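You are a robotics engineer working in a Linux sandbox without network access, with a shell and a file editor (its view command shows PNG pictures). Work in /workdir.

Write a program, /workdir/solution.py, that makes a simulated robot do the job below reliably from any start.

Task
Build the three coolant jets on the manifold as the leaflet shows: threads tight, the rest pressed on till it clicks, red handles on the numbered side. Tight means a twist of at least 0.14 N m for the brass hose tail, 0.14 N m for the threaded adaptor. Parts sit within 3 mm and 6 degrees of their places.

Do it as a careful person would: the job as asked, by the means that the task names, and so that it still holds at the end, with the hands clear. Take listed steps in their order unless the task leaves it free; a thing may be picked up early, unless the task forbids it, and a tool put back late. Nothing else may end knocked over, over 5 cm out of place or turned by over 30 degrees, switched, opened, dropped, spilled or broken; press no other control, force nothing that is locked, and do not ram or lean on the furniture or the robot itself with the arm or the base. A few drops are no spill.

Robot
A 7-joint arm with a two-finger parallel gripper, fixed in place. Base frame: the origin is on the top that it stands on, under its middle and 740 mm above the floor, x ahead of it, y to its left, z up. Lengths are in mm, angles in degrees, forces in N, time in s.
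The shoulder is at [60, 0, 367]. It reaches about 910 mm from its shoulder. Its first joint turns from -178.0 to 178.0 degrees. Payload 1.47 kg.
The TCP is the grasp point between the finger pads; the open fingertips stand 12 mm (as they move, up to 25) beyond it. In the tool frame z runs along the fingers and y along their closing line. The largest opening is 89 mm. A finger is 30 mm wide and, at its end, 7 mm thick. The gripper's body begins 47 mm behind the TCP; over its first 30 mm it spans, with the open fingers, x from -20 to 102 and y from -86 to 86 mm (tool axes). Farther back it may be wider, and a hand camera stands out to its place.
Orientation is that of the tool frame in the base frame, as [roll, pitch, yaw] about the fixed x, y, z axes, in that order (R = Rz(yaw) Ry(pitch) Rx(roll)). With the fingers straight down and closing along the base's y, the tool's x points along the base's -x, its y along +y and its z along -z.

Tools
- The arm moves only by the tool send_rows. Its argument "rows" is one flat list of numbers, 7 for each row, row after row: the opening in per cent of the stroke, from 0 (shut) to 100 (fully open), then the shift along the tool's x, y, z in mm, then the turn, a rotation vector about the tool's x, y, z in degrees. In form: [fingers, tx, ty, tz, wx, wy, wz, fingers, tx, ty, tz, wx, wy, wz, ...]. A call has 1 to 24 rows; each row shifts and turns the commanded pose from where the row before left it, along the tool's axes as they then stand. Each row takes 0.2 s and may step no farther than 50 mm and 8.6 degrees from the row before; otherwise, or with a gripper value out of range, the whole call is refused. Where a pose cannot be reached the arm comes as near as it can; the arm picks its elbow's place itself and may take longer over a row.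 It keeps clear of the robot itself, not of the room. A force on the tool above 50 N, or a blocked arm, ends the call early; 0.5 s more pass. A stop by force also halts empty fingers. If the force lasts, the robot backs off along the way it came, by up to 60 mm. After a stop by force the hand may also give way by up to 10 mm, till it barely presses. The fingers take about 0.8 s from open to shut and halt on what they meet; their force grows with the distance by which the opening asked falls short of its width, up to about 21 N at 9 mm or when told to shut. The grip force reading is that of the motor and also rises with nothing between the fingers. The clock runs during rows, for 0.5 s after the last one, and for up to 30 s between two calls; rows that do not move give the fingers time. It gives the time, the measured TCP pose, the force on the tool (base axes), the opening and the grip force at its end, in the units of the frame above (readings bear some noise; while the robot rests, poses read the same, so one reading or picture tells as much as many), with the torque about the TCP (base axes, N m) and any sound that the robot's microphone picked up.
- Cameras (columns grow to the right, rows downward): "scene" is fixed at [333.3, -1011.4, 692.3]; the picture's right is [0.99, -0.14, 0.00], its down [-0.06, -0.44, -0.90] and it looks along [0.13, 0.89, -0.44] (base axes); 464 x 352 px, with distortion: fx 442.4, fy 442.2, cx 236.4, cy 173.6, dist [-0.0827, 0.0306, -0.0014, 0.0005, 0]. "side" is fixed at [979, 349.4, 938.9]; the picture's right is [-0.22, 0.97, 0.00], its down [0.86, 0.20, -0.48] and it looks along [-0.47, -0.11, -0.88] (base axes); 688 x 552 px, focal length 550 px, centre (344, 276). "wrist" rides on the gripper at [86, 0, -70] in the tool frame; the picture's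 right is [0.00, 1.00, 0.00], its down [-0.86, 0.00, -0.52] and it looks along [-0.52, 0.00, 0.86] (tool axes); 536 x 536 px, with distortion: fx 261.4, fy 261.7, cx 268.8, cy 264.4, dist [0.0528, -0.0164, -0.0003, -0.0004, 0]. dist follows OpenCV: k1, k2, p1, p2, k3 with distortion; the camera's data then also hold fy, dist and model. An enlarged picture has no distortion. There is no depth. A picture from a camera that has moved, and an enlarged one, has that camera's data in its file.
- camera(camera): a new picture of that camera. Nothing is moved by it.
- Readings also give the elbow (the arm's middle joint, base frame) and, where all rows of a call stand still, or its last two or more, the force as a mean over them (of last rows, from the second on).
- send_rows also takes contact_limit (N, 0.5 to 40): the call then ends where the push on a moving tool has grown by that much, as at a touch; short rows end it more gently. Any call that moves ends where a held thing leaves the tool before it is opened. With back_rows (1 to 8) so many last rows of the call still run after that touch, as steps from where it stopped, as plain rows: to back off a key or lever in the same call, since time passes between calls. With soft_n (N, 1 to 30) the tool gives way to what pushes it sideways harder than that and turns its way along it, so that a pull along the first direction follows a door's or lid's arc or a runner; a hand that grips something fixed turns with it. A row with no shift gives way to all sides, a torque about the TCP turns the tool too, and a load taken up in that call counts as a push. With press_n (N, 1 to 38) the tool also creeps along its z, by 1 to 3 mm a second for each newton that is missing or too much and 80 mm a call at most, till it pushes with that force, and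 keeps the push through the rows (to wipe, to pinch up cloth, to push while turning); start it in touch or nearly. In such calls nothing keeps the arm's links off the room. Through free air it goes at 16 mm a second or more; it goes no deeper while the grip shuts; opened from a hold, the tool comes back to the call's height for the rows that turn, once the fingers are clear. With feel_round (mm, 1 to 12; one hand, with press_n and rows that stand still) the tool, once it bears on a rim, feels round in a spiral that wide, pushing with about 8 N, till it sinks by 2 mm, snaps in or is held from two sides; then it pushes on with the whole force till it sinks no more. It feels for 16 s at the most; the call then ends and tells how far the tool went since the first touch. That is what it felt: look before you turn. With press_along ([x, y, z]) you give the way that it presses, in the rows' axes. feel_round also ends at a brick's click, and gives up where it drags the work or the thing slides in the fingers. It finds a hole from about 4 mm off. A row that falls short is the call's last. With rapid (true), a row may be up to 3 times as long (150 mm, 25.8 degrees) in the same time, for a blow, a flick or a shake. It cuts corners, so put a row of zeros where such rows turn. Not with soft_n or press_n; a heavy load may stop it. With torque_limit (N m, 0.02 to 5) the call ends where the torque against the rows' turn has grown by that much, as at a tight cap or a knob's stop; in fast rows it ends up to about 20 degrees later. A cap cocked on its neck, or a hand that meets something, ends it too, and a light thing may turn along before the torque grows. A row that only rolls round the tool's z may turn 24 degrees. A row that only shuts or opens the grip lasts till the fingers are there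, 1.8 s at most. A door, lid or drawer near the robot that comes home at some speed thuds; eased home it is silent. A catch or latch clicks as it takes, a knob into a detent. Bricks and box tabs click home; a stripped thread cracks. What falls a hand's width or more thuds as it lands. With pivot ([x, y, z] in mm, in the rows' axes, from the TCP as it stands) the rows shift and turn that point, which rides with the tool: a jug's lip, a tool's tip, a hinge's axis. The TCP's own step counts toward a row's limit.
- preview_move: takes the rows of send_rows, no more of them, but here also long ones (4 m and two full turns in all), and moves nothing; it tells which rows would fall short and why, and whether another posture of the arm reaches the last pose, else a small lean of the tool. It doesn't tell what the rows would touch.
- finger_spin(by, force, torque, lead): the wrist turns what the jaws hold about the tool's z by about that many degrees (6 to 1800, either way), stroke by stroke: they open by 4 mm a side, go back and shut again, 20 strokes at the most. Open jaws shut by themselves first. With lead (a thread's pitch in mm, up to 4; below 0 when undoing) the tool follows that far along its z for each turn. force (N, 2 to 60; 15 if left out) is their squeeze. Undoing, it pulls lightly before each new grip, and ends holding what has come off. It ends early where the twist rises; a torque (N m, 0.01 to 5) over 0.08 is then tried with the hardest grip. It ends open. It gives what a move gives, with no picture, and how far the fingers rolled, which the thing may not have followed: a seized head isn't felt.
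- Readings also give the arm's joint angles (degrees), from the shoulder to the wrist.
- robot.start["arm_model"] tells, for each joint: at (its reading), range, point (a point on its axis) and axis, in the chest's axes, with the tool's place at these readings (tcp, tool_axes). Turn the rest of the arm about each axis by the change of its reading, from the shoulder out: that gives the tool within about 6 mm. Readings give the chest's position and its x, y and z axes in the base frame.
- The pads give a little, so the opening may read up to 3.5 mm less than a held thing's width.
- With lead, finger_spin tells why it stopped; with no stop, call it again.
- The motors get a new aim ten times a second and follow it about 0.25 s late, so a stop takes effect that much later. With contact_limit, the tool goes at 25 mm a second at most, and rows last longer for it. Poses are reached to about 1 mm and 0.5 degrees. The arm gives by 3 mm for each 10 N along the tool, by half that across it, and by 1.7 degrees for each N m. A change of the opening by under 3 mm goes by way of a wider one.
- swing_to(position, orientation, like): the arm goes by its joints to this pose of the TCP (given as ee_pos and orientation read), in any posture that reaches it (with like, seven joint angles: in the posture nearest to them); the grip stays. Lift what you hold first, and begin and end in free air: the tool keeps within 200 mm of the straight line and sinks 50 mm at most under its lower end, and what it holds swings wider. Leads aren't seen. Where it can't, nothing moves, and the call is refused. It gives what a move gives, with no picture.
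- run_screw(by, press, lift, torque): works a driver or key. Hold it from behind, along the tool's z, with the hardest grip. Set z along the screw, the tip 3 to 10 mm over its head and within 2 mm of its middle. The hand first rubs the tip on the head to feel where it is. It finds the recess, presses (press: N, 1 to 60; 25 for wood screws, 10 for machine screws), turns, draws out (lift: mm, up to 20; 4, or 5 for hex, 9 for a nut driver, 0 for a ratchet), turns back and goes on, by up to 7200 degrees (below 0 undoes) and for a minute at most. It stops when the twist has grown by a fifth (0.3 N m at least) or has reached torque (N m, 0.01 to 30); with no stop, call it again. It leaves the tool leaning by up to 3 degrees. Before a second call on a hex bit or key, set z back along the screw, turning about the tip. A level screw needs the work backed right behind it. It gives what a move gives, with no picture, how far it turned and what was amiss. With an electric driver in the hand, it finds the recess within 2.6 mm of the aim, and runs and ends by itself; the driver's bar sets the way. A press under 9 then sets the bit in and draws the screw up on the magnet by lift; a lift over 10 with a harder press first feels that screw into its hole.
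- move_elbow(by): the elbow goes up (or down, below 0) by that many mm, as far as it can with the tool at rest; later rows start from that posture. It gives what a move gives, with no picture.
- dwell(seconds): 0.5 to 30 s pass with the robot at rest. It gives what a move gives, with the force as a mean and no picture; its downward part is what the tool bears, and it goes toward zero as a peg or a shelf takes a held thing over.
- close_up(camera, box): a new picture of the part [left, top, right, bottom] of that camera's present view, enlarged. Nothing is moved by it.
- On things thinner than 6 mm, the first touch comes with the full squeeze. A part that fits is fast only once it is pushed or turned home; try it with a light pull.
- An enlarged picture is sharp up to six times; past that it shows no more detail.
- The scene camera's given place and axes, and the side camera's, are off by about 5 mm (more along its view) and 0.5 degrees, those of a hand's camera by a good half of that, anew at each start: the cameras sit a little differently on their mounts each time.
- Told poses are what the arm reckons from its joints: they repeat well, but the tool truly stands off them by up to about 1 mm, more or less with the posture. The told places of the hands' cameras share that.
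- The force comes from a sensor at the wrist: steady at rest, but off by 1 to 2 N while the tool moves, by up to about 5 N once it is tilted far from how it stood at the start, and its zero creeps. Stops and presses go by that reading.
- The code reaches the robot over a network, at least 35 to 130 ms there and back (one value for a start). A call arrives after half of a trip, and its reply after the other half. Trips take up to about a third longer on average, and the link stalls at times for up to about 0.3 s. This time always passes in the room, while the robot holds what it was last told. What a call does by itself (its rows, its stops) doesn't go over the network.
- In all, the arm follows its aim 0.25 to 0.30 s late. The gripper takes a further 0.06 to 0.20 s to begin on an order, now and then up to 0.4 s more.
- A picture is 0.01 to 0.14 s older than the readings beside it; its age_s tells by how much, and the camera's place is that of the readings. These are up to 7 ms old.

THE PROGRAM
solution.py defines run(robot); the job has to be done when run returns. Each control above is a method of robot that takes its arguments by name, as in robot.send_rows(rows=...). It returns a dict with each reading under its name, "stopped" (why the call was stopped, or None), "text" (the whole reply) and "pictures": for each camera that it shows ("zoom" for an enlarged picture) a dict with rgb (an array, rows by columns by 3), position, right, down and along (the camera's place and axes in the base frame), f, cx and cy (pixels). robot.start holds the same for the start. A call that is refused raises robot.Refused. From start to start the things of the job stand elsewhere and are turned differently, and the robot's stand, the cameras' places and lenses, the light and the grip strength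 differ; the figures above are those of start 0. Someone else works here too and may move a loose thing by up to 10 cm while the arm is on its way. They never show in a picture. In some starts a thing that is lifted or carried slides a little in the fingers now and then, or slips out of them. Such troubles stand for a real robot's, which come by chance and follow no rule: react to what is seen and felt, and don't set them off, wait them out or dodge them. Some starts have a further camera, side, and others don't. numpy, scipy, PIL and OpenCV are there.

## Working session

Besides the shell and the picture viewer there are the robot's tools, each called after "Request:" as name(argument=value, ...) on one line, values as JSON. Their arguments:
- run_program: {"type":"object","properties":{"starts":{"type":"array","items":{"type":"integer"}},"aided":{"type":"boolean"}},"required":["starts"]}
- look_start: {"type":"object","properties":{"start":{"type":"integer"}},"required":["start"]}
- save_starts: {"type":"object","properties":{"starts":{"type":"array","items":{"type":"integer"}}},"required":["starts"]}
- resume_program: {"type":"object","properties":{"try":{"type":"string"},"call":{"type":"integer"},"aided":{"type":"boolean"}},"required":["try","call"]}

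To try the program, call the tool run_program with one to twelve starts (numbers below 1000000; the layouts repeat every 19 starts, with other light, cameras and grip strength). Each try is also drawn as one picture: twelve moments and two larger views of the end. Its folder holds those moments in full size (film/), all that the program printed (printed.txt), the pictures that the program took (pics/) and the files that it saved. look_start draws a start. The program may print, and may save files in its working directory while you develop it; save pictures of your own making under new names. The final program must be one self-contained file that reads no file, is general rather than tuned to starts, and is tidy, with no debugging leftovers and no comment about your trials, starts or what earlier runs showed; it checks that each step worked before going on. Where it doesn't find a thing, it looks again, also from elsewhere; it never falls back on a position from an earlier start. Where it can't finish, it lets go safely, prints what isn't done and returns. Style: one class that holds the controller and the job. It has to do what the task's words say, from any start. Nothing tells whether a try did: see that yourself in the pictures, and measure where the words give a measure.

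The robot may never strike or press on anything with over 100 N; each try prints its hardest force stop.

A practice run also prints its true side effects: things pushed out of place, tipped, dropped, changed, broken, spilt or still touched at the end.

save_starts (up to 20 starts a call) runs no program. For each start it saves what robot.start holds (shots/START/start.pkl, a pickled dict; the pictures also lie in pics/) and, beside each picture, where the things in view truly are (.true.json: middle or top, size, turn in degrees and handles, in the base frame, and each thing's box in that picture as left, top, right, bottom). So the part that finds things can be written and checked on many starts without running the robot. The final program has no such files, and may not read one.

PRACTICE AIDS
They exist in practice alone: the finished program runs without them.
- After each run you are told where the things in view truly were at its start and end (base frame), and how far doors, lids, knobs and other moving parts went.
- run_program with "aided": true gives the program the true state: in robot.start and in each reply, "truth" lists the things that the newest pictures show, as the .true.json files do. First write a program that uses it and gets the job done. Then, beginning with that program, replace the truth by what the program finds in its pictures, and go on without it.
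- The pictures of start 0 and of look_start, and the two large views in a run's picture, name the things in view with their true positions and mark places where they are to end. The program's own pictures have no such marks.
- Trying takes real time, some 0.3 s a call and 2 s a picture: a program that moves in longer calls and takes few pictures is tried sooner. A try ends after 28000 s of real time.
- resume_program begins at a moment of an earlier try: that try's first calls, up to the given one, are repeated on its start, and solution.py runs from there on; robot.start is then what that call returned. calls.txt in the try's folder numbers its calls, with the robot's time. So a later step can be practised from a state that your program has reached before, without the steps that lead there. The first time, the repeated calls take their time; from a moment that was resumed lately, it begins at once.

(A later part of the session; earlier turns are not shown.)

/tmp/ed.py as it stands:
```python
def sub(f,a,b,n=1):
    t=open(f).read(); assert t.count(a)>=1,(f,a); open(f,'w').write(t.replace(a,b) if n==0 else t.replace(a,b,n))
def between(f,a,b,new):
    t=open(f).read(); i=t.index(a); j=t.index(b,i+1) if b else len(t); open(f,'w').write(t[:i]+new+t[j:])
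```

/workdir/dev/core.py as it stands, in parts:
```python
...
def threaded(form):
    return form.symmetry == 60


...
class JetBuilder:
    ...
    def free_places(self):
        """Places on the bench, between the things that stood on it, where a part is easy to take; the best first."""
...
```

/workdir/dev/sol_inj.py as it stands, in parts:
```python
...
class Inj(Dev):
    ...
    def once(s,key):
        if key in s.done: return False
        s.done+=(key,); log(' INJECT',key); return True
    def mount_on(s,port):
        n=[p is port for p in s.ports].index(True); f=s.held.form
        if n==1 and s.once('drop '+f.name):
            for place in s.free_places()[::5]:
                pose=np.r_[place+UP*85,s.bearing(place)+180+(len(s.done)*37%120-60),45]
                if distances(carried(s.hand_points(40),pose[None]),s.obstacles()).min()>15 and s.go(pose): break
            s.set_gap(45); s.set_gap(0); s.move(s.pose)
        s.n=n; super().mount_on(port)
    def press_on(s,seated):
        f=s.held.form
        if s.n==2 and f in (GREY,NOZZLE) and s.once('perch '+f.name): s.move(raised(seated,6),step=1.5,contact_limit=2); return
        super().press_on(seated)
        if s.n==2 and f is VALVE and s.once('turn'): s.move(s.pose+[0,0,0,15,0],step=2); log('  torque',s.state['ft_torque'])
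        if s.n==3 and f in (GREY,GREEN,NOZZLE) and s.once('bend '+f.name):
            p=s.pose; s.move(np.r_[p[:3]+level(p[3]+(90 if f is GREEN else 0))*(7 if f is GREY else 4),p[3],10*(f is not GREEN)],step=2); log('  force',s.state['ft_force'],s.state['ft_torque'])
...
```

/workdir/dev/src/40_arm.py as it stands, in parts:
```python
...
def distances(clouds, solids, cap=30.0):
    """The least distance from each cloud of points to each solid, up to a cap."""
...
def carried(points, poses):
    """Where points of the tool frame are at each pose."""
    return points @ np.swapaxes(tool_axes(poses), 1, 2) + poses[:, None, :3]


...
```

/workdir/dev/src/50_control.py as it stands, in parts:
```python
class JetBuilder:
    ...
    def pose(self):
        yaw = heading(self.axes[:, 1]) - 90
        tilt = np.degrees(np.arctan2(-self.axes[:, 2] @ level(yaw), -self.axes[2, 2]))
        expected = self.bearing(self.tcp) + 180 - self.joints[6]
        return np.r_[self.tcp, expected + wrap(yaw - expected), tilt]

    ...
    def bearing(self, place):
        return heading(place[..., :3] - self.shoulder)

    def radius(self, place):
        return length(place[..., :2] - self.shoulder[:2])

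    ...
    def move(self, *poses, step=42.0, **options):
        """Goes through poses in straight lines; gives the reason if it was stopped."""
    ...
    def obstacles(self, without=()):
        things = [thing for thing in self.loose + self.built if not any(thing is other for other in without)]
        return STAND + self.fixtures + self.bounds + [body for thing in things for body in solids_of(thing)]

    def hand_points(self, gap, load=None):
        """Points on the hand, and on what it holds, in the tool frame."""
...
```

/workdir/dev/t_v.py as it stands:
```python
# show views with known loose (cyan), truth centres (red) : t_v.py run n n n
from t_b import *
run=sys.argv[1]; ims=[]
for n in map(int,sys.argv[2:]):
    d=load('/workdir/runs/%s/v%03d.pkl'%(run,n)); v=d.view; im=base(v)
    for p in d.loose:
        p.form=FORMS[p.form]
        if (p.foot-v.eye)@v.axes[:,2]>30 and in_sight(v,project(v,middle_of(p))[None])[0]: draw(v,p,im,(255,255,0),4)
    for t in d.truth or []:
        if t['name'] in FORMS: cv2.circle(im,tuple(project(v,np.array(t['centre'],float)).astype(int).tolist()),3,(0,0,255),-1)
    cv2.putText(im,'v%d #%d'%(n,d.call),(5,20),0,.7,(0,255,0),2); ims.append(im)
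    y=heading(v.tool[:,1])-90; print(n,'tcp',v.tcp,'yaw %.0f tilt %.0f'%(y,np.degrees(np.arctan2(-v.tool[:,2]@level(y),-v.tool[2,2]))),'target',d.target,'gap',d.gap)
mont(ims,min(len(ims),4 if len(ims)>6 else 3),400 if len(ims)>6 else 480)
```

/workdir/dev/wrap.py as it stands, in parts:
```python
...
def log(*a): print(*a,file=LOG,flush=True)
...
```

Request:
run_program(starts=[60], aided=true)

```text
start 60: the program crashed; ended at 810 s after 348 calls; force stops 0; side effects: jet valve is still touched; picture: runs/020_start60/film.png
truly, at the start (base frame, mm): brass hose tail middle [550.0, -365.0, 23.0], turned 64.0 degrees; threaded adaptor middle [465.0, -363.0, 18.0], turned 18.0 degrees; threaded adaptor middle [188.0, -284.0, 18.0], turned 69.0 degrees; threaded adaptor middle [394.0, -92.0, 18.0], turned -1.0 degrees; coolant valve middle [166.0, -222.0, 25.0], turned 1.0 degrees; coolant valve middle [402.0, -389.0, 25.0], turned -14.0 degrees; coolant valve middle [311.0, -115.0, 25.0], turned 76.0 degrees; long grey hose piece middle [313.0, -363.0, 26.0], turned 76.0 degrees; long grey hose piece middle [248.0, -378.0, 26.0], turned 145.0 degrees; long grey hose piece middle [90.0, -373.0, 26.0], turned 102.0 degrees; short green hose piece middle [507.0, -98.0, 16.0], turned 163.0 degrees; short green hose piece middle [726.0, -164.0, 16.0], turned -167.0 degrees; short green hose piece middle [643.0, -132.0, 16.0], turned -12.0 degrees; yellow nozzle middle [710.0, -332.0, 19.0], turned 17.0 degrees; yellow nozzle middle [811.0, -103.0, 19.0], turned 177.0 degrees; yellow nozzle middle [605.0, -346.0, 19.0], turned 176.0 degrees
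truly, at the end (base frame, mm): brass hose tail middle [340.0, -200.0, 49.0], turned 129.0 degrees; threaded adaptor middle [480.0, -200.0, 44.0], turned 72.0 degrees; threaded adaptor middle [550.0, -200.0, 44.0], turned 131.0 degrees; threaded adaptor middle [410.0, -200.0, 44.0], turned -117.0 degrees; coolant valve middle [480.0, -204.0, 91.0], turned 0.0 degrees; coolant valve middle [410.0, -204.0, 76.0], turned 2.0 degrees; coolant valve middle [109.0, -240.0, 25.0], turned 28.0 degrees; long grey hose piece middle [313.0, -363.0, 26.0], turned 76.0 degrees; long grey hose piece middle [248.0, -378.0, 26.0], turned 145.0 degrees; long grey hose piece middle [90.0, -373.0, 26.0], turned 102.0 degrees; short green hose piece middle [507.0, -98.0, 16.0], turned 163.0 degrees; short green hose piece middle [726.0, -164.0, 16.0], turned -167.0 degrees; short green hose piece middle [643.0, -132.0, 16.0], turned -12.0 degrees; yellow nozzle middle [710.0, -332.0, 19.0], turned 17.0 degrees; yellow nozzle middle [811.0, -103.0, 19.0], turned 177.0 degrees; yellow nozzle middle [605.0, -346.0, 19.0], turned 176.0 degrees
Traceback (most recent call last):
  File "solution.py", line 31, in run
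    s.run()
    ~~~~~^^
  File "/workdir/dev/core.py", line 1715, in run
    undone = self.build()
  File "/workdir/dev/core.py", line 1710, in build
    if not self.add(self.ports[number], form):
           ~~~~~~~~^^^^^^^^^^^^^^^^^^^^^^^^^^
  File "/workdir/dev/wrap.py", line 41, in add
    log('==',form.name,n,'#%d t=%.0f real=%.0f'%(s.ncall,s.state['time'],time.time()-T0)); return super().add(port,form)
                                                                                                  ~~~~~~~~~~~^^^^^^^^^^^
  File "/workdir/dev/core.py", line 1684, in add
    self.mount_on(port)
    ~~~~~~~~~~~~~^^^^^^
  File "solution.py", line 17, in mount_on
    s.n=n; super().mount_on(port)
           ~~~~~~~~~~~~~~~~^^^^^^
  File "/workdir/dev/core.py", line 1525, in mount_on
    self.press_on(pose)
    ~~~~~~~~~~~~~^^^^^^
  File "solution.py", line 20, in press_on
    if s.n==2 and f in (GREY,NOZZLE) and s.once('perch '+f.name): s.move(raised(seated,6),step=1.5,contact_limit=2); return
                  ^^^^^^^^^^^^^^^^^^
ValueError: operands could not be broadcast together with shapes (18,2) (15,2)
```

```bash
cd /workdir; cut -c1-230 runs/020_start60/log.txt
```

```text
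    swing_to [-63. -12.   5. 134.   1.  58. 121.] -> [-30. -21.   1. 139.   0.  53.  -0.] [10.0, 29.0, 659.1] t 7.5
man [ 444.9 -199.6    0. ] -0.06 [-0.08, 1.03, -3.9, -0.2, 0.4, -0.19] strip 0.95 leaflet 0.78
search v7..17 loose 16 lacking []
== brass hose tail 0 #58 t=212 real=292
 pick v18 #67 [ 550.  -363.8    0. ] 0.87 err [0.  1.2 0.3] yaw 4/64.0 tilt 0.0/0 | pose [153.8   0. ] gt 0 direct gap 24.8 foot [-0.  -0.  36.7]
 held v19 0.65 moved [-1.4  0.1  0.6] J [-48, 8, 12, 155, -4, 18, -65] err [-1.5 -0.6 -0.7] yaw 63/123.0 tilt 0.6/1
   #72 send_r [339.6, -200.1, 67.0] [0.2, 0.1, 0.0] 24.3 ['TOUCH']
 top v20 #75 (0.9, array([ 0. , -0.1,  5.5]), 'err [-0.   0.4  1.8] yaw 3/123.0 tilt 0.0/0')
   #90 send_r [340.0, -199.5, 64.8] [0.8, -0.4, 0.8] 28.1 ['stopped in row 5: the torque grew by the amount asked']
  tighten True 1080.0 60s
 top v21 #100 (0.89, array([ 0. , -0.4,  1.4]), 'err [-0.1  0.1  1.7] yaw 9/129.0 tilt 0.0/0')
== threaded adaptor 1 #100 t=309 real=389
 pick v22 #109 [394.  -91.2   0. ] 0.79 err [-0.   0.8  0.2] yaw -1/-1.0 tilt 0.0/0 | pose [148.6   0. ] gt 0 direct gap 24.8 foot [ 0.1  0.  36.1]
 INJECT drop threaded adaptor
>>> Trying again, as the threaded adaptor slipped out of the fingers.
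    swing_to [ -29.  -16.   16.  163. -120.   16.  143.] -> [-27. -21.  -0. 138.  -0.  53.   0.] [10.0, 25.0, 658.8] t 342.9
search v24..23 loose 15 lacking []
 pick v24 #132 [310.  -78.2  14.3] 0.73 err [-0.1 -0.9  0.9] yaw -21/2.0 tilt 94.3/95 | pose [-267.8    0. ] gt 0 RELAY gap 36.7 foot [  0.5 -18.2  14.6]
 held v25 0.76 moved [-2.1 -0.2  0.8] J [-53, 13, 33, 154, -25, 17, -12] err [-1.9  0.3 -1. ] yaw 82/108.0 tilt 94.1/94
 put #139 [385.6 -71.9  13.7]
    swing_to [-59. -12.  45. 149.  13.  40. -40.] -> [-27. -21.  -0. 139.  -0.  53.   0.] [9.0, 24.8, 659.0] t 394.3
 pick v27 #155 [386.9 -72.3  14.9] 0.75 err [-0.4  0.1  1.3] yaw 60/105.0 tilt 95.0/95 | pose [-74.9  53. ] gt -42 RELAY gap 27.5 foot [ 5.3  0.1 36.3]
 held v28 0.71 moved [-2.9 -0.2  2.3] J [-8, 43, -6, 98, 4, 81, -3] err [-2.4  1.3  0.3] yaw 172/167.0 tilt 0.9/1
   #161 send_r [458.1, -95.1, 31.1] [0.3, -0.2, 0.9] 27.5 ['TOUCH']
 put #163 [435.2 -89.5   0. ]
 pick v29 #171 [437.1 -89.4   0. ] 0.78 err [-0.9  0.6  0.2] yaw 47/167.0 tilt 0.0/0 | pose [136.7   0. ] gt 0 direct gap 24.3 foot [-0.5 -0.  37.1]
 held v30 0.68 moved [ 0.6 -0.1 -0.4] J [-27, 16, -2, 143, 2, 22, -64] err [-0.1  0.6  1. ] yaw 123/-117.0 tilt 0.5/0
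   #177 send_r [409.5, -200.0, 67.5] [0.3, -0.1, 0.6] 24.3 ['TOUCH']
 top v31 #180 (0.84, array([-0.1,  0.1,  5.2]), 'err [-0.1  0.5  1.5] yaw 3/-117.0 tilt 0.0/0')
   #195 send_r [410.2, -199.5, 64.1] [0.5, 0.0, 0.1] 28.1 ['stopped in row 4: the torque grew by the amount asked']
  tighten True 1080.0 58s
 top v32 #203 (0.89, array([-0. ,  0. ,  1.1]), 'err [-0.1  0.4  1.4] yaw 11/-109.0 tilt 0.0/0')
== threaded adaptor 2 #203 t=524 real=623
 pick v33 #212 [ 465.2 -362.1    0. ] 0.85 err [0.2 0.9 0.2] yaw 18/18.0 tilt 0.0/0 | pose [167.9   0. ] gt 0 direct gap 24.8 foot [-0.9 -0.  36.7]
 held v34 0.66 moved [ 0.2  0.1 -0.5] J [-24, 23, -1, 130, 1, 27, -58] err [-0.5  0.6  0.3] yaw 62/62.0 tilt 0.8/1
   #219 send_r [479.6, -199.7, 66.8] [0.5, -0.2, 0.8] 24.8 ['TOUCH']
 top v35 #222 (0.86, array([ 0. , -0. ,  4.8]), 'err [-0.1  0.3  1. ] yaw 2/62.0 tilt 0.0/0')
   #237 send_r [480.4, -199.5, 63.9] [1.6, -1.3, 0.9] 27.5 ['stopped in row 7: the torque grew by the amount asked']
  tighten True 1080.0 60s
 top v36 #245 (0.89, array([0., 0., 1.]), 'err [-0.1  0.4  1.3] yaw 11/72.0 tilt 0.0/0')
== threaded adaptor 3 #245 t=612 real=707
 pick v37 #254 [ 188.1 -283.4    0. ] 0.85 err [0.1 0.6 0.2] yaw 9/69.0 tilt 0.0/0 | pose [159.4   0. ] gt 0 direct gap 24.8 foot [-0.  -0.  36.9]
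 held v38 0.69 moved [ 0.1 -0.1 -0.6] J [-15, 32, -8, 115, 8, 34, -60] err [-0.3  0.8  0.2] yaw 62/122.0 tilt 0.5/0
   #260 send_r [549.2, -200.3, 67.0] [0.7, 0.0, 1.0] 24.3 ['TOUCH']
 top v39 #263 (0.84, array([-0.1,  0.1,  5.3]), 'err [-0.1  0.4  1.5] yaw 3/123.0 tilt 0.0/0')
   #278 send_r [550.2, -199.8, 64.3] [0.6, -0.1, 0.6] 27.5 ['stopped in row 6: the torque grew by the amount asked']
  tighten True 1080.0 61s
 top v40 #287 (0.88, array([ 0. , -0.1,  1.2]), 'err [-0.1  0.1  1.5] yaw 11/131.0 tilt 0.0/0')
== coolant valve 1 #287 t=700 real=792
 pick v41 #295 [ 306.3 -113.7    0. ] 0.71 err [-1.3  0.6  0.2] yaw 77/76.0 tilt 0.0/0 | pose [167.1   0. ] gt 0 direct gap 22.7 foot [ 0.2 -0.  40.8]
 INJECT drop coolant valve
>>> Trying again, as the coolant valve slipped out of the fingers.
    swing_to [ -27.   -3.  -50.  161.  153.   25. -169.] -> [-28. -21.   0. 139.   0.  53.  -0.] [10.0, 26.9, 659.0] t 737.7
search v43..42 loose 12 lacking []
 pick v43 #318 [ 403.4 -384.7    0. ] 0.8 err [0.5 0.9 0.2] yaw -14/-14.0 tilt 0.0/0 | pose [75.6  0. ] gt 0 direct gap 22.7 foot [-0.8  0.1 41.1]
 held v44 0.63 moved [ 0.3 -0.2 -0.9] J [-50, 11, 19, 143, -8, 27, 67] err [-0.8  0.9  0.7] yaw -3/8.0 tilt 0.5/0
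   #323 send_r [409.9, -199.8, 91.8] [-1.8, 0.3, 4.8] 22.7 ['heard: snap']
 top v45 #327 (0.79, array([0.1, 0. , 0.1]), 'err [-0.3  0.9  0.3] yaw 12/11.0 tilt 0.1/0')
  straighten askew -12.1 lean 0.1
 top v46 #336 (0.81, array([ 0.2,  0. , -0.4]), 'err [ 0.2  0.9 -0.1] yaw 2/2.0 tilt 0.2/0')
== coolant valve 2 #336 t=789 real=876
 pick v47 #344 [ 166.2 -217.5    0. ] 0.78 err [0.2 1.  0.2] yaw 0/1.0 tilt 0.0/0 | pose [90.1  0. ] gt 0 direct gap 22.7 foot [-0.   0.  40.4]
 held v48 0.73 moved [ 0.3 -0.2 -0.3] J [-52, 21, 26, 129, -16, 33, 76] err [-0.5  0.9  0.4] yaw 0/1.0 tilt 0.3/0
```

```bash
cd /workdir; python3 - <<'E'
exec(open('/tmp/ed.py').read())
f='dev/sol_inj.py'
sub(f,"f in (GREY,NOZZLE)","(f is GREY or f is NOZZLE)")
sub(f,"f in (GREY,GREEN,NOZZLE)","not f.symmetry")
sub(f,"if n==1 and s.once('drop '+f.name):","if n==1 and not threaded(f) and s.once('drop '+f.name):")
sub(f,"""pose=np.r_[place+UP*85,s.bearing(place)+180+(len(s.done)*37%120-60),45]
                if distances(carried(s.hand_points(40),pose[None]),s.obstacles()).min()>15 and s.go(pose): break
""","""pose=np.r_[place+UP*85,s.bearing(place)+180+(len(s.done)*37%120-60),66]
                if s.radius(place)>480 and distances(carried(s.hand_points(40),pose[None]),s.obstacles()).min()>15 and s.go(pose): break
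            else: log('no drop place'); s.n=n; return super().mount_on(port)
""")
sub(f,"s.free_places()[::5]","s.free_places()[::3]")
sub(f,"        if s.n==2 and f is VALVE and s.once('turn'): s.move(s.pose+[0,0,0,15,0],step=2); log('  torque',s.state['ft_torque'])\n","        if s.n==2 and f is VALVE and s.once('turn'): s.move(s.pose+[0,0,0,-25,0],step=2); log('  torque',s.state['ft_torque'])\n")
E
cp dev/sol_inj.py solution.py; python3 -m py_compile solution.py
```

```text
(no output)
```

Request:
run_program(starts=[65], aided=true)

```text
start 65: the program ran to its end; ended at 3139 s after 1177 calls; force stops 0; side effects: none; picture: runs/021_start65/film.png
truly, at the start (base frame, mm): brass hose tail middle [605.0, 307.0, 12.0], turned 133.0 degrees; threaded adaptor middle [692.0, 223.0, 18.0], turned 27.0 degrees; threaded adaptor middle [645.0, 335.0, 18.0], turned -32.0 degrees; threaded adaptor middle [621.0, 217.0, 18.0], turned 165.0 degrees; coolant valve middle [583.0, 54.0, 25.0], turned 37.0 degrees; coolant valve middle [518.0, 7.0, 25.0], turned -106.0 degrees; coolant valve middle [280.0, 85.0, 25.0], turned 42.0 degrees; long grey hose piece middle [373.0, -70.0, 26.0], turned -136.0 degrees; long grey hose piece middle [381.0, -128.0, 26.0], turned -138.0 degrees; long grey hose piece middle [373.0, 3.0, 26.0], turned -66.0 degrees; short green hose piece middle [386.0, 184.0, 16.0], turned -128.0 degrees; short green hose piece middle [696.0, 401.0, 16.0], turned 69.0 degrees; short green hose piece middle [422.0, 308.0, 16.0], turned -76.0 degrees; yellow nozzle middle [484.0, 375.0, 19.0], turned -92.0 degrees; yellow nozzle middle [744.0, 299.0, 19.0], turned -138.0 degrees; yellow nozzle middle [806.0, 278.0,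 19.0], turned 147.0 degrees
truly, at the end (base frame, mm): brass hose tail middle [382.0, 99.0, 49.0], turned 2.0 degrees; threaded adaptor middle [481.0, 198.0, 44.0], turned 120.0 degrees; threaded adaptor middle [530.0, 248.0, 44.0], turned -1.0 degrees; threaded adaptor middle [431.0, 149.0, 44.0], turned -179.0 degrees; coolant valve middle [484.0, 195.0, 76.0], turned 44.0 degrees; coolant valve middle [435.0, 145.0, 76.0], turned 45.0 degrees; coolant valve middle [533.0, 244.0, 76.0], turned 46.0 degrees; long grey hose piece middle [432.0, 149.0, 116.0], turned 173.0 degrees; long grey hose piece middle [530.0, 247.0, 116.0], turned -144.0 degrees; long grey hose piece middle [481.0, 198.0, 116.0], turned 176.0 degrees; short green hose piece middle [481.0, 198.0, 147.0], turned 29.0 degrees; short green hose piece middle [530.0, 247.0, 147.0], turned 0.0 degrees; short green hose piece middle [432.0, 149.0, 147.0], turned -166.0 degrees; yellow nozzle middle [431.0, 148.0, 171.0], turned -166.0 degrees; yellow nozzle middle [481.0, 198.0, 170.0], turned -2.0 degrees; yellow nozzle middle [530.0, 248.0, 171.0], turned 95.0 degrees
Not done: the yellow nozzle at port 3, and all that follows.
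```

```bash
cd /workdir; grep -v "TOUCH\|swing_to" runs/021_start65/log.txt | cut -c1-190 | sed -n '1,175p'
```

```text
man [455.9 173.3   0. ] 45.03 [-2.42, 2.97, 4.21, 0.45, 0.09, -0.2] strip 0.91 leaflet 0.83
search v7..12 loose 16 lacking []
== brass hose tail 0 #41 t=135 real=194
 pick v13 #50 [590.2 291.4  14. ] 0.53 err [1.5 1.1 0.3] yaw -136/133.0 tilt 94.2/95 | pose [225.7  -4.2] gt 90 RELAY gap 28.8 foot [-25.    0.   16.2]
 held v14 0.82 moved [-2.4 -0.1  2.1] J [38, 54, 2, 76, -9, 55, -52] err [-0.4 -1.5 -1. ] yaw -83/-178.0 tilt 97.7/97
 put #57 [575.2 359.   14.2]
 pick v15 #65 [575.  356.9  13.8] 0.66 err [0.2 0.1 0.4] yaw -91/-175.0 tilt 93.5/95 | pose [274.5 -27.5] gt 66.0 RELAY gap 26.5 foot [-16.5   0.   30.8]
 held v16 0.63 moved [ 1.1 -1.   0.5] J [-38, 58, 12, 87, 20, 96, -156] err [-1.6 -0.2  0.8] yaw 121/-109.0 tilt 0.9/4
 put #72 [445.  -63.4   0. ]
 pick v18 #84 [447.7 -62.9   0. ] 0.9 err [-0.3  0.1  0.3] yaw 12/-108.0 tilt 0.0/0 | pose [162.2   0. ] gt 0 direct gap 24.8 foot [-0.3  0.  36.5]
 held v19 0.69 moved [-1.   0.2 -0.2] J [19, 7, -2, 156, 0, 17, -66] err [-0.1 -0.5  0.4] yaw 114/-6.0 tilt 1.9/0
   #90 send_r [381.7, 98.3, 66.3] [-4.2, 3.4, 9.0] 24.8 ['the tool went since the first touch: [-0.2, -0.2, -0.5]']
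 top v20 #94 (0.88, array([-0.1,  0. ,  5. ]), 'err [-0.4  0.   1.3] yaw -6/-6.0 tilt 0.0/0')
   #109 send_r [382.0, 99.1, 63.8] [0.3, -0.2, 0.4] 24.8 ['stopped in row 13: the torque grew by the amount asked']
  tighten True 1080.0 56s
 top v21 #117 (0.86, array([-0. ,  0.1,  1. ]), 'err [-0.3  0.1  1.3] yaw 2/2.0 tilt 0.0/0')
== threaded adaptor 1 #117 t=348 real=407
 pick v22 #126 [621.1 216.5   0. ] 0.83 err [ 0.1 -0.5  0.2] yaw 45/165.0 tilt 0.0/0 | pose [254.7   0. ] gt 0 direct gap 24.4 foot [ 0.2  0.  37.3]
 held v23 0.69 moved [ 0.6  0.  -0.8] J [19, 15, 2, 144, -1, 21, -61] err [-0.5  0.6  0.4] yaw 53/173.0 tilt 0.2/0
 top v24 #134 (0.83, array([ 0. , -0. ,  4.4]), 'err [ 0.2 -0.5  0.7] yaw -6/174.0 tilt 0.0/0')
   #148 send_r [432.3, 148.6, 63.1] [-0.4, -0.2, 0.2] 37.9 ['stopped in row 8: the torque grew by the amount asked']
  tighten True 960.0 53s
 top v25 #155 (0.84, array([-0. , -0. ,  0.6]), 'err [ 0.2 -0.5  0.8] yaw 0/-179.0 tilt 0.0/0')
== threaded adaptor 2 #155 t=425 real=478
 pick v26 #168 [691.5 222.6  -0. ] 0.82 err [-0.5 -0.4  0.2] yaw 27/27.0 tilt 0.0/0 | pose [176.8   0. ] gt 0 direct gap 24.8 foot [ 0.4 -0.  36.8]
 held v27 0.72 moved [ 0.1  0.3 -0.5] J [7, 25, 18, 129, -16, 28, -47] err [0.1 0.1 0.5] yaw 113/113.0 tilt 1.2/1
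 top v28 #177 (0.83, array([ 0.2, -0. ,  4.9]), 'err [-0.1  0.   1.1] yaw -6/113.0 tilt 0.0/0')
   #192 send_r [480.9, 198.0, 63.4] [-0.8, -0.3, 0.4] 28.0 ['stopped in row 7: the torque grew by the amount asked']
  tighten True 1080.0 54s
 top v29 #200 (0.9, array([ 0.2, -0.1,  0.9]), 'err [-0.2 -0.1  1.1] yaw 1/120.0 tilt 0.0/0')
== threaded adaptor 3 #200 t=513 real=556
 pick v30 #209 [644.7 334.7   0. ] 0.89 err [-0.3 -0.3  0.2] yaw 28/-32.0 tilt 0.0/0 | pose [237.9   0. ] gt 0 direct gap 24.8 foot [-0.1  0.  36.7]
 held v31 0.71 moved [ 0.4  0.1 -0.6] J [10, 34, 18, 114, -17, 35, -44] err [-0.1 -0.1  0.8] yaw 53/-7.0 tilt 0.6/0
 top v32 #217 (0.82, array([-0. ,  0. ,  4.9]), 'err [ 0.1 -0.4  1.2] yaw -7/-7.0 tilt 0.0/0')
   #232 send_r [530.5, 248.1, 64.7] [0.0, 0.0, 0.8] 28.0 ['stopped in row 6: the torque grew by the amount asked']
  tighten True 1080.0 55s
 top v33 #241 (0.9, array([ 0.2, -0.1,  0.7]), 'err [ 0.3 -0.5  0.9] yaw 59/-1.0 tilt 0.0/0')
== coolant valve 1 #241 t=590 real=627
 pick v34 #249 [276.5  88.6   0. ] 0.79 err [-1.2  1.   0.2] yaw 41/42.0 tilt 0.0/0 | pose [131.5   0. ] gt 0 direct gap 22.8 foot [ 0.4 -0.1 41. ]
 INJECT drop coolant valve
>>> Trying again, as the coolant valve slipped out of the fingers.
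search v36..35 loose 12 lacking []
 pick v36 #272 [522.4   5.7   0. ] 0.79 err [ 1.  -0.4  0.2] yaw -105/-106.0 tilt 0.0/0 | pose [-15.1   0. ] gt 0 direct gap 22.8 foot [ 0.1  0.  40.8]
 held v37 0.74 moved [ 0.4 -0.1 -0.7] J [35, 10, -12, 144, 5, 27, 63] err [0.2 0.  0.7] yaw 44/45.0 tilt 0.4/0
   #279 send_r [430.8, 148.7, 91.7] [-2.2, -1.8, 5.0] 22.8 ['heard: snap']
 top v38 #283 (0.77, array([0. , 0. , 0.4]), 'err [-0.2  0.   0.6] yaw 46/45.0 tilt 0.2/0')
== coolant valve 2 #283 t=678 real=720
 pick v39 #291 [580.1  57.9   0. ] 0.83 err [-0.7  1.1  0.2] yaw 38/37.0 tilt 0.0/0 | pose [128.1   0. ] gt 0 direct gap 22.8 foot [-0.2  0.  41. ]
 held v40 0.77 moved [ 0.8  0.  -0.7] J [40, 19, -14, 130, 9, 32, 64] err [-0.5  0.6  0.6] yaw 45/44.0 tilt 0.5/0
   #296 send_r [480.3, 198.5, 92.1] [-0.8, -1.2, 4.8] 22.8 ['heard: snap']
 INJECT turn
  torque [0.09, -0.1, 0.37]
 top v41 #301 (0.82, array([0.1, 0.1, 0.1]), 'err [0.1 0.3 0.3] yaw 40/37.0 tilt 0.3/0')
  straighten askew 5.0 lean 0.3
 top v42 #310 (0.82, array([-0. , -0. ,  0.1]), 'err [-1.   0.4  0.3] yaw 41/41.0 tilt 0.2/0')
  straighten askew 3.6 lean 0.2
 top v43 #319 (0.79, array([-0.2, -0.1,  0.4]), 'err [-1.   0.3  0.6] yaw 45/44.0 tilt 0.2/0')
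== coolant valve 3 #319 t=729 real=771
 pick v44 #327 [585.5 386.1   0. ] 0.79 err [-1.1 -0.2  0.2] yaw 102/102.0 tilt 0.0/0 | pose [192.4   0. ] gt 0 direct gap 22.8 foot [ 0.2 -0.  41. ]
 held v45 0.76 moved [ 0.1 -0.1 -0.6] J [42, 29, -14, 114, 12, 38, 65] err [-0.8 -0.1  0.1] yaw 44/44.0 tilt 0.4/0
   #332 send_r [530.3, 247.6, 92.1] [-0.8, -2.0, 4.9] 22.8 ['heard: snap']
 top v46 #336 (0.8, array([ 0.1,  0.1, -0.2]), 'err [-0.2  0.2  0. ] yaw 46/45.0 tilt 0.2/0')
== long grey hose piece 1 #336 t=758 real=803
 pick v47 #345 [373.2   3.4   0. ] 0.79 err [0.2 0.4 0.2] yaw 0/-66.0 tilt 0.0/0 | pose [180.   0.] gt 0 direct gap 26.0 foot [-0.2 -0.1 43.9]
 INJECT drop long grey hose piece
>>> Trying again, as the long grey hose piece slipped out of the fingers.
search v49..48 loose 9 lacking []
 pick v49 #367 [373.2 -70.2   0. ] 0.81 err [ 0.2 -0.2  0.2] yaw 0/-136.0 tilt 0.0/0 | pose [180.   0.] gt 0 direct gap 26.0 foot [-0.3 -0.  44.6]
 held v50 0.79 moved [ 0.5  0.  -0.9] J [21, 2, 0, 143, 0, 35, 67] err [ 0.1 -0.6  0.6] yaw -45/172.0 tilt 0.3/0
   #372 send_r [431.2, 148.4, 134.6] [-1.3, -1.5, 4.5] 25.6 ['heard: snap']
 top v51 #376 (0.79, array([-0. ,  0. ,  0.5]), 'err [ 0.2 -0.6  0.7] yaw 0/172.0 tilt 0.2/0')
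== long grey hose piece 2 #376 t=832 real=887
 pick v52 #385 [737.8 270.4  13.9] 0.87 err [ 0.  -0.5 -0.1] yaw 46/-37.0 tilt 92.2/90 | pose [-127.1   58.2] gt -34 RELAY gap 25.6 foot [ 7.8 -0.1 41.9]
 held v53 0.84 moved [ 0.6 -0.   0. ] J [12, 58, 20, 74, 20, 59, 65] err [-0.3  0.9 -0.5] yaw 127/-108.0 tilt 2.8/2
 put #393 [572.1 381.9   0. ]
 pick v54 #401 [571.3 382.7   0. ] 0.79 err [ 0.3 -0.3  0.2] yaw 0/-108.0 tilt 0.0/0 | pose [210.   0.] gt 0 direct gap 26.0 foot [-0.2  0.  44.3]
 held v55 0.77 moved [ 0.3  0.1 -0.9] J [19, 13, 6, 129, -2, 38, 72] err [ 0.3 -0.9  0.2] yaw -75/177.0 tilt 0.2/0
 INJECT perch long grey hose piece
 top v56 #411 (0.79, array([0.1, 0.2, 1.3]), 'err [-0.1  0.1 -0.4] yaw 0/176.0 tilt 0.3/0')
== long grey hose piece 3 #411 t=896 real=961
 pick v57 #419 [ 380.6 -128.3    0. ] 0.81 err [-0.4 -0.3  0.2] yaw 0/-138.0 tilt 0.0/0 | pose [150.   0.] gt 0 direct gap 26.0 foot [ 0.3  0.  44.2]
 held v58 0.77 moved [ 0.6  0.  -1.1] J [17, 24, 11, 113, -6, 43, 77] err [-0.  -0.3  0.9] yaw -15/-144.0 tilt 0.5/0
   #424 send_r [530.2, 248.1, 134.2] [-2.8, -2.3, 5.4] 25.6 ['heard: snap']
 INJECT bend long grey hose piece
  force [1.9, -2.7, 1.2] [0.03, 0.06, 0.02]
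 top v59 #430 (0.82, array([-0.2, -0.1, -0.4]), 'err [ 0.  -0.6 -0.1] yaw 0/-144.0 tilt 0.1/0')
== short green hose piece 1 #430 t=925 real=996
 pick v60 #439 [386.2 183.9   0. ] 0.89 err [ 0.2 -0.1  0. ] yaw 0/-128.0 tilt 0.0/0 | pose [285.   0.] gt 0 RELAY gap 26.0 foot [-12.2  -0.1  26.1]
 held v61 0.88 moved [ 0.4  0.2 -0.4] J [33, 18, 7, 142, -5, 20, 3] err [ 0.8 -0.1  0.1] yaw -65/167.0 tilt 0.8/1
 put #446 [361.2 255.1   0. ]
 pick v62 #454 [360.7 254.5   0. ] 0.86 err [-0.3 -0.5  0. ] yaw 0/167.0 tilt 0.0/0 | pose [225.   0.] gt 0 direct gap 26.0 foot [-0.2  0.  26.2]
 INJECT drop short green hose piece
>>> Trying again, as the short green hose piece slipped out of the fingers.
search v64..63 loose 6 lacking []
>>> Trying again, as a short green hose piece is no longer where it was.
search v66..65 loose 6 lacking []
 pick v66 #484 [437.3 366.8   0. ] 0.87 err [-0.7 -0.2  0. ] yaw 0/-76.0 tilt 0.0/0 | pose [225.   0.] gt 0 direct gap 26.0 foot [ 0.1 -0.1 26.5]
 held v67 0.91 moved [ 0.7  0.  -0.6] J [27, -1, -5, 142, 0, 39, 67] err [-0.   0.1  0.2] yaw -90/-165.0 tilt 0.5/0
   #489 send_r [431.0, 149.4, 157.8] [-1.4, -0.4, 3.9] 26.0 ['heard: snap']
 top v68 #493 (0.92, array([-0.1, -0. ,  0.3]), 'err [ 0.2 -0.6  0.3] yaw 0/-166.0 tilt 0.3/0')
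== short green hose piece 2 #493 t=1043 real=1125
 pick v69 #502 [696.3 284.5  13.8] 0.89 err [ 0.4  0.6 -0.3] yaw -108/4.0 tilt 97.6/98 | pose [161.3   0. ] gt 0 RELAY gap 32.8 foot [ 1.  15.9 13. ]
 held v70 0.81 moved [0.5 0.2 0.3] J [28, 51, 11, 83, -12, 47, 7] err [-0.  -0.6 -0.4] yaw -121/50.0 tilt 96.8/94
 put #509 [582.6 369.9  13.7]
 pick v71 #518 [581.5 370.5  13.9] 0.85 err [ 0.1 -0.8 -0.4] yaw -54/60.0 tilt 98.1/98 | pose [306.5 -20.1] gt 78.0 RELAY gap 26.5 foot [-17.1  -0.1  23.7]
 held v72 0.81 moved [ 1.9  0.8 -1.6] J [5, 72, 38, 118, 0, -65, -40] err [-0.8 -1.   1.2] yaw 38/-123.0 tilt 11.4/12
>>> Trying again, as the hand was stopped: it fell short.
 held v73 0.86 moved [ 0.1 -0.2 -0. ] J [4, 57, 7, 87, -32, 100, 165] err [0.7 1.  1.3] yaw -140/60.0 tilt 11.6/12
 put #538 [446.2 -62.8   0. ]
 pick v74 #546 [446.6 -63.5   0. ] 0.9 err [-0.4 -0.5  0. ] yaw 0/60.0 tilt 0.0/0 | pose [165.   0.] gt 0 direct gap 24.8 foot [ 0.9 -0.1 26.5]
 held v75 0.87 moved [ 0.3 -0.1 -0.9] J [-32, 19, 58, 128, -23, 45, 86] err [ 0.1 -0.4  1. ] yaw -30/30.0 tilt 0.7/0
   #552 send_r [479.8, 199.0, 157.3] [-1.0, -0.5, 4.1] 24.8 ['heard: snap, snap']
   #554 send_r [480.2, 198.5, 157.8] [-0.4, -0.4, 0.6] 41.2 ['heard: pop']
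 top v76 #556 (0.91, array([0.2, 0.3, 0.9]), 'err [-0.   0.2 -0.1] yaw 0/28.0 tilt 0.3/0')
== short green hose piece 3 #556 t=1185 real=1309
 pick v77 #567 [696.  401.1   0. ] 0.86 err [-0.   0.1  0. ] yaw 0/69.0 tilt 0.0/0 | pose [210.  12.] gt 12 RELAY gap 24.8 foot [-11.7  -0.1  27.2]
 held v78 0.82 moved [ 0.8 -0.1 -0.9] J [32, 45, 5, 96, -8, 27, 5] err [0.4 0.5 0.8] yaw 7/75.0 tilt 0.6/0
 put #574 [572.3 382.1   0. ]
 pick v79 #582 [571.6 381.5   0. ] 0.89 err [-0.4 -0.5  0. ] yaw 0/75.0 tilt 0.0/0 | pose [210.   0.] gt 0 direct gap 25.6 foot [ 0.4 -0.1 27.1]
 held v80 0.88 moved [ 0.7  0.2 -0.8] J [36, 21, -9, 112, 4, 47, 70] err [ 0.1 -0.6  0.9] yaw -75/0.0 tilt 0.5/1
   #587 send_r [529.5, 248.3, 158.0] [-1.8, -1.1, 4.9] 25.6 ['heard: snap']
 INJECT bend short green hose piece
   #589 send_r [527.8, 245.8, 159.6] [1.7, 1.6, 1.0] 25.6 ['heard: pop']
  force [1.7, 1.6, 1.0] [0.18, -0.32, -0.02]
 top v81 #592 (0.93, array([-0.2, -0.1,  1.1]), 'err [0.  0.4 0.1] yaw 0/-2.0 tilt 0.3/0')
== yellow nozzle 1 #592 t=1248 real=1383
 pick v82 #601 [744.2 298.7   0. ] 0.94 err [ 0.2 -0.3  0. ] yaw 0/-138.0 tilt 0.0/0 | pose [195.  12.] gt 12 RELAY gap 25.6 foot [-12.4   0.   28. ]
 held v83 0.84 moved [ 0.2 -0.   0.1] J [32, 46, 5, 96, -7, 27, 5] err [-0.2 -0.5  0. ] yaw 21/-117.0 tilt 0.2/0
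 put #608 [573.1 382.3   0. ]
 pick v84 #616 [573. 382.   0.] 0.94 err [0. 0. 0.] yaw 0/-117.0 tilt 0.0/0 | pose [210.   0.] gt 0 direct gap 24.8 foot [-0.1  0.1 27.4]
 INJECT drop yellow nozzle
>>> Trying again, as the yellow nozzle slipped out of the fingers.
search v86..85 loose 3 lacking []
 pick v86 #635 [578.5 320.8  14.6] 0.85 err [ 0.1  0.1 -0.1] yaw -70/8.0 tilt 104.3/107 | pose [290.2 -22.3] gt 82.0 RELAY gap 26.0 foot [-16.9   0.   24.5]
 held v87 0.95 moved [ 0.  -0.1 -0.9] J [0, 84, 40, 49, 20, 80, -120] err [-0.1  0.3  0.4] yaw 127/71.0 tilt 19.1/19
 put #643 [572.3 382.8   0. ]
 pick v88 #655 [483.8 375.1   0. ] 0.94 err [-0.2  0.1  0. ] yaw 0/-92.0 tilt 0.0/0 | pose [210.   0.] gt 0 direct gap 26.0 foot [-0.1  0.1 26.8]
 held v89 0.90 moved [ 0.1  0.1 -0.3] J [24, -3, -2, 141, 0, 43, 66] err [-0.3  0.3  0.7] yaw -74/-166.0 tilt 0.3/0
   #661 send_r [434.4, 149.9, 180.4] [-0.5, -0.2, 10.4] 26.0 ['heard: pop']
   #662 send_r [435.1, 149.4, 178.3] [-0.5, -0.2, 10.5] 26.0 ['heard: snap']
 top v90 #666 (0.95, array([ 0.5,  0.3, -0.4]), 'err [-0.1  0.7 -0.9] yaw -0/-166.0 tilt 2.5/3')
== yellow nozzle 2 #666 t=1396 real=1556
 pick v91 #674 [574.3 379.9   0. ] 0.94 err [ 0.3 -0.1  0. ] yaw 0/73.0 tilt 0.0/0 | pose [210.   0.] gt 0 direct gap 25.6 foot [-0.4  0.  27.4]
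 held v92 0.84 moved [ 0.  -0.  -0.1] J [32, 8, -7, 127, 2, 45, 69] err [-0.6 -0.   0.3] yaw -75/-2.0 tilt 0.2/0
 INJECT perch yellow nozzle
 top v93 #683 (0.95, array([0.1, 0.2, 8. ]), 'err [-0.1  0.1 -0.5] yaw 0/-2.0 tilt 0.6/1')
   #686 send_r [483.8, 199.7, 212.7] [-0.4, -0.6, 14.5] 0.0 ['heard: snap']
 top v94 #691 (0.96, array([ 0.5,  0.3, -0.7]), 'err [-0.5  0.2 -0.2] yaw 0/-2.0 tilt 2.3/2')
== yellow nozzle 3 #691 t=1436 real=1601
 pick v95 #699 [805.6 277.3   0. ] 0.94 err [-0.4 -0.7  0. ] yaw 0/147.0 tilt 0.0/0 | pose [195.  24.] gt 24 RELAY gap 25.6 foot [-12.6   0.   27.2]
 held v96 0.86 moved [ 1.2 -0.1 -0.4] J [30, 43, 5, 108, -19, 6, 15] err [0.8 0.2 0.5] yaw 22/169.0 tilt 0.2/0
 put #706 [572.5 381.9   0. ]
 pick v97 #714 [572.  381.5   0. ] 0.94 err [ 0.  -0.5  0. ] yaw 0/168.0 tilt 0.0/0 | pose [210.   0.] gt 0 direct gap 25.2 foot [ 0.2 -0.  26.1]
 held v98 0.90 moved [ 0.1 -0.1 -0.1] J [29, 19, -2, 112, 1, 49, 72] err [-0.4 -0.4  0.3] yaw -75/94.0 tilt 0.1/0
 INJECT bend yellow nozzle
   #723 send_r [528.2, 253.2, 176.8] [-0.5, 0.1, 8.3] 25.2 ['heard: snap']
  force [-0.5, 0.1, 8.3] [0.09, 0.04, -0.03]
 top v99 #727 (0.95, array([ 0.9, -0.1, -0.4]), 'err [-0.6 -0.2 -1. ] yaw 0/95.0 tilt 6.5/6')
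  straighten askew 0.0 lean 6.5
 top v100 #736 False
>>> Trying again, as the yellow nozzle did not stay in its place.
search v101..106 loose 1 lacking []
>>> Trying again, as a yellow nozzle is no longer where it was.
search v109..125 loose 1 lacking []
>>> Trying again, as no way was found to take a yellow nozzle.
search v127..126 loose 1 lacking []
>>> Trying again, as a yellow nozzle is no longer where it was.
search v129..154 loose 0 lacking ['yellow nozzle']
search v155..160 loose 1 lacking []
>>> Trying again, as a yellow nozzle is no longer where it was.
search v163..163 loose 1 lacking []
>>> Trying again, as a yellow nozzle is no longer where it was.
search v166..166 loose 1 lacking []
>>> Trying again, as no way was found to take a yellow nozzle.
search v168..196 loose 0 lacking ['yellow nozzle']
```

```bash
cd /workdir; grep -c pop runs/0*/log.txt | grep -v ":0"; for r in 016_start49 016_start50 016_start51; do echo $r; sed -n '/== short green hose piece 1/,$p' runs/$r/log.txt | grep "#.*send_r" | cut -c1-150; done; echo; sed -n '/== long grey hose piece 2/,/top v100/p' runs/021_start65/log.txt | grep "send_r\|==\|INJ" | cut -c1-170
```

```text
runs/014_start27/log.txt:2
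runs/016_start50/log.txt:1
runs/016_start51/log.txt:1
runs/021_start65/log.txt:3
016_start49
   #317 send_r [410.6, -99.7, 157.9] [-2.4, 0.2, 5.2] 24.8 ['heard: snap']
   #334 send_r [480.4, -100.2, 158.0] [-1.3, -0.7, 2.8] 25.6 ['heard: snap']
   #351 send_r [550.4, -100.0, 158.2] [-2.0, 0.0, 2.9] 25.9 ['heard: snap']
   #371 send_r [411.2, -100.5, 179.3] [-4.0, -0.4, 10.1] 25.9 ['heard: snap']
   #389 send_r [480.8, -101.2, 179.1] [-3.0, 0.1, 10.1] 25.9 ['heard: snap']
   #425 send_r [551.1, -101.0, 178.0] [-4.3, 1.4, 10.8] 25.9 ['heard: snap']
016_start50
   #462 send_r [325.0, 184.4, 158.2] [-0.7, -1.7, 3.1] 25.2 ['heard: snap']
   #476 send_r [402.4, 410.6, 129.8] [0.9, -0.2, -0.1] 0.0 ['stopped in row 8: the held thing left the tool']
   #497 send_r [373.6, 234.6, 157.6] [1.3, -2.8, 4.4] 26.0 ['heard: snap']
   #514 send_r [594.2, 247.1, 31.5] [0.0, -0.9, 0.8] 25.2 ['TOUCH']
   #529 send_r [423.7, 283.3, 158.6] [0.4, -1.5, 1.7] 25.5 ['heard: snap']
   #547 send_r [325.2, 184.1, 178.7] [-2.7, -0.5, 9.4] 25.5 ['heard: snap']
   #567 send_r [375.0, 233.8, 179.6] [-1.3, -2.2, 9.2] 25.2 ['heard: snap']
   #586 send_r [425.4, 285.2, 181.5] [0.1, -0.3, 9.4] 25.5 ['heard: pop']
   #587 send_r [425.5, 285.5, 179.4] [0.1, -0.1, 9.1] 25.5 ['heard: snap']
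016_start51
   #364 send_r [293.9, -165.9, 29.2] [-0.3, -0.1, -0.2] 24.8 ['TOUCH']
   #381 send_r [199.4, -389.6, 155.8] [-0.5, 0.2, 2.9] 24.8 ['heard: snap']
   #416 send_r [199.6, -320.1, 157.4] [-0.5, 1.7, 5.0] 24.8 ['heard: snap']
   #457 send_r [199.6, -250.3, 157.6] [-1.0, 1.4, 6.5] 26.0 ['heard: snap']
   #478 send_r [201.2, -392.1, 180.6] [-0.2, -0.1, 10.0] 26.0 ['heard: pop']
   #479 send_r [201.8, -392.3, 178.0] [-0.3, -0.2, 10.1] 26.0 ['heard: snap']
   #512 send_r [200.1, -320.5, 178.8] [-0.3, 3.6, 10.0] 25.6 ['heard: snap']
   #547 send_r [200.6, -250.6, 178.1] [-1.6, 2.1, 10.0] 25.2 ['heard: snap']

== long grey hose piece 2 #376 t=832 real=887
   #391 send_r [583.2, 366.9, 39.4] [-0.7, 0.1, 0.6] 25.6 ['TOUCH']
 INJECT perch long grey hose piece
== long grey hose piece 3 #411 t=896 real=961
   #424 send_r [530.2, 248.1, 134.2] [-2.8, -2.3, 5.4] 25.6 ['heard: snap']
 INJECT bend long grey hose piece
== short green hose piece 1 #430 t=925 real=996
   #444 send_r [370.0, 262.7, 26.2] [-0.5, -0.2, 0.9] 26.0 ['TOUCH']
 INJECT drop short green hose piece
   #489 send_r [431.0, 149.4, 157.8] [-1.4, -0.4, 3.9] 26.0 ['heard: snap']
== short green hose piece 2 #493 t=1043 real=1125
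   #507 send_r [571.8, 381.9, 27.0] [-0.5, -0.2, 1.1] 32.8 ['TOUCH']
   #536 send_r [457.1, -54.1, 27.0] [0.2, -1.0, 1.4] 26.0 ['TOUCH']
   #552 send_r [479.8, 199.0, 157.3] [-1.0, -0.5, 4.1] 24.8 ['heard: snap, snap']
   #554 send_r [480.2, 198.5, 157.8] [-0.4, -0.4, 0.6] 41.2 ['heard: pop']
== short green hose piece 3 #556 t=1185 real=1309
   #587 send_r [529.5, 248.3, 158.0] [-1.8, -1.1, 4.9] 25.6 ['heard: snap']
 INJECT bend short green hose piece
   #589 send_r [527.8, 245.8, 159.6] [1.7, 1.6, 1.0] 25.6 ['heard: pop']
== yellow nozzle 1 #592 t=1248 real=1383
   #606 send_r [578.0, 385.9, 30.1] [-0.7, -0.3, 0.9] 25.6 ['TOUCH']
 INJECT drop yellow nozzle
   #661 send_r [434.4, 149.9, 180.4] [-0.5, -0.2, 10.4] 26.0 ['heard: pop']
   #662 send_r [435.1, 149.4, 178.3] [-0.5, -0.2, 10.5] 26.0 ['heard: snap']
== yellow nozzle 2 #666 t=1396 real=1556
 INJECT perch yellow nozzle
   #680 send_r [481.0, 199.0, 187.1] [-0.2, -0.4, 0.3] 25.6 ['TOUCH']
   #686 send_r [483.8, 199.7, 212.7] [-0.4, -0.6, 14.5] 0.0 ['heard: snap']
== yellow nozzle 3 #691 t=1436 real=1601
 INJECT bend yellow nozzle
   #723 send_r [528.2, 253.2, 176.8] [-0.5, 0.1, 8.3] 25.2 ['heard: snap']
```

```bash
cd /workdir/dev; python3 t_v.py 021_start65 89 90 98 99 100 101
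```

```text
89 tcp [431.7 148.4 216.2] yaw -225 tilt -0 target [431.21 148.53 196.  ] gap 26.0
90 tcp [437.2 148.8 236.8] yaw -225 tilt 0 target [436.32 148.97 171.22] gap 42.0
98 tcp [529.3 247.6 215.3] yaw -225 tilt -0 target [530.16 247.57 196.  ] gap 25.2
99 tcp [527.8 252.8 235.7] yaw -224 tilt 10 target [529.33 252.31 169.94] gap 41.2
100 tcp [530.  247.2 236.3] yaw -150 tilt 0 target [529.37 248.83 169.99] gap 42.0
101 tcp [506.  278.3 327.3] yaw -148 tilt 13 target [561.95 314.76  15.  ] gap 44.8
```

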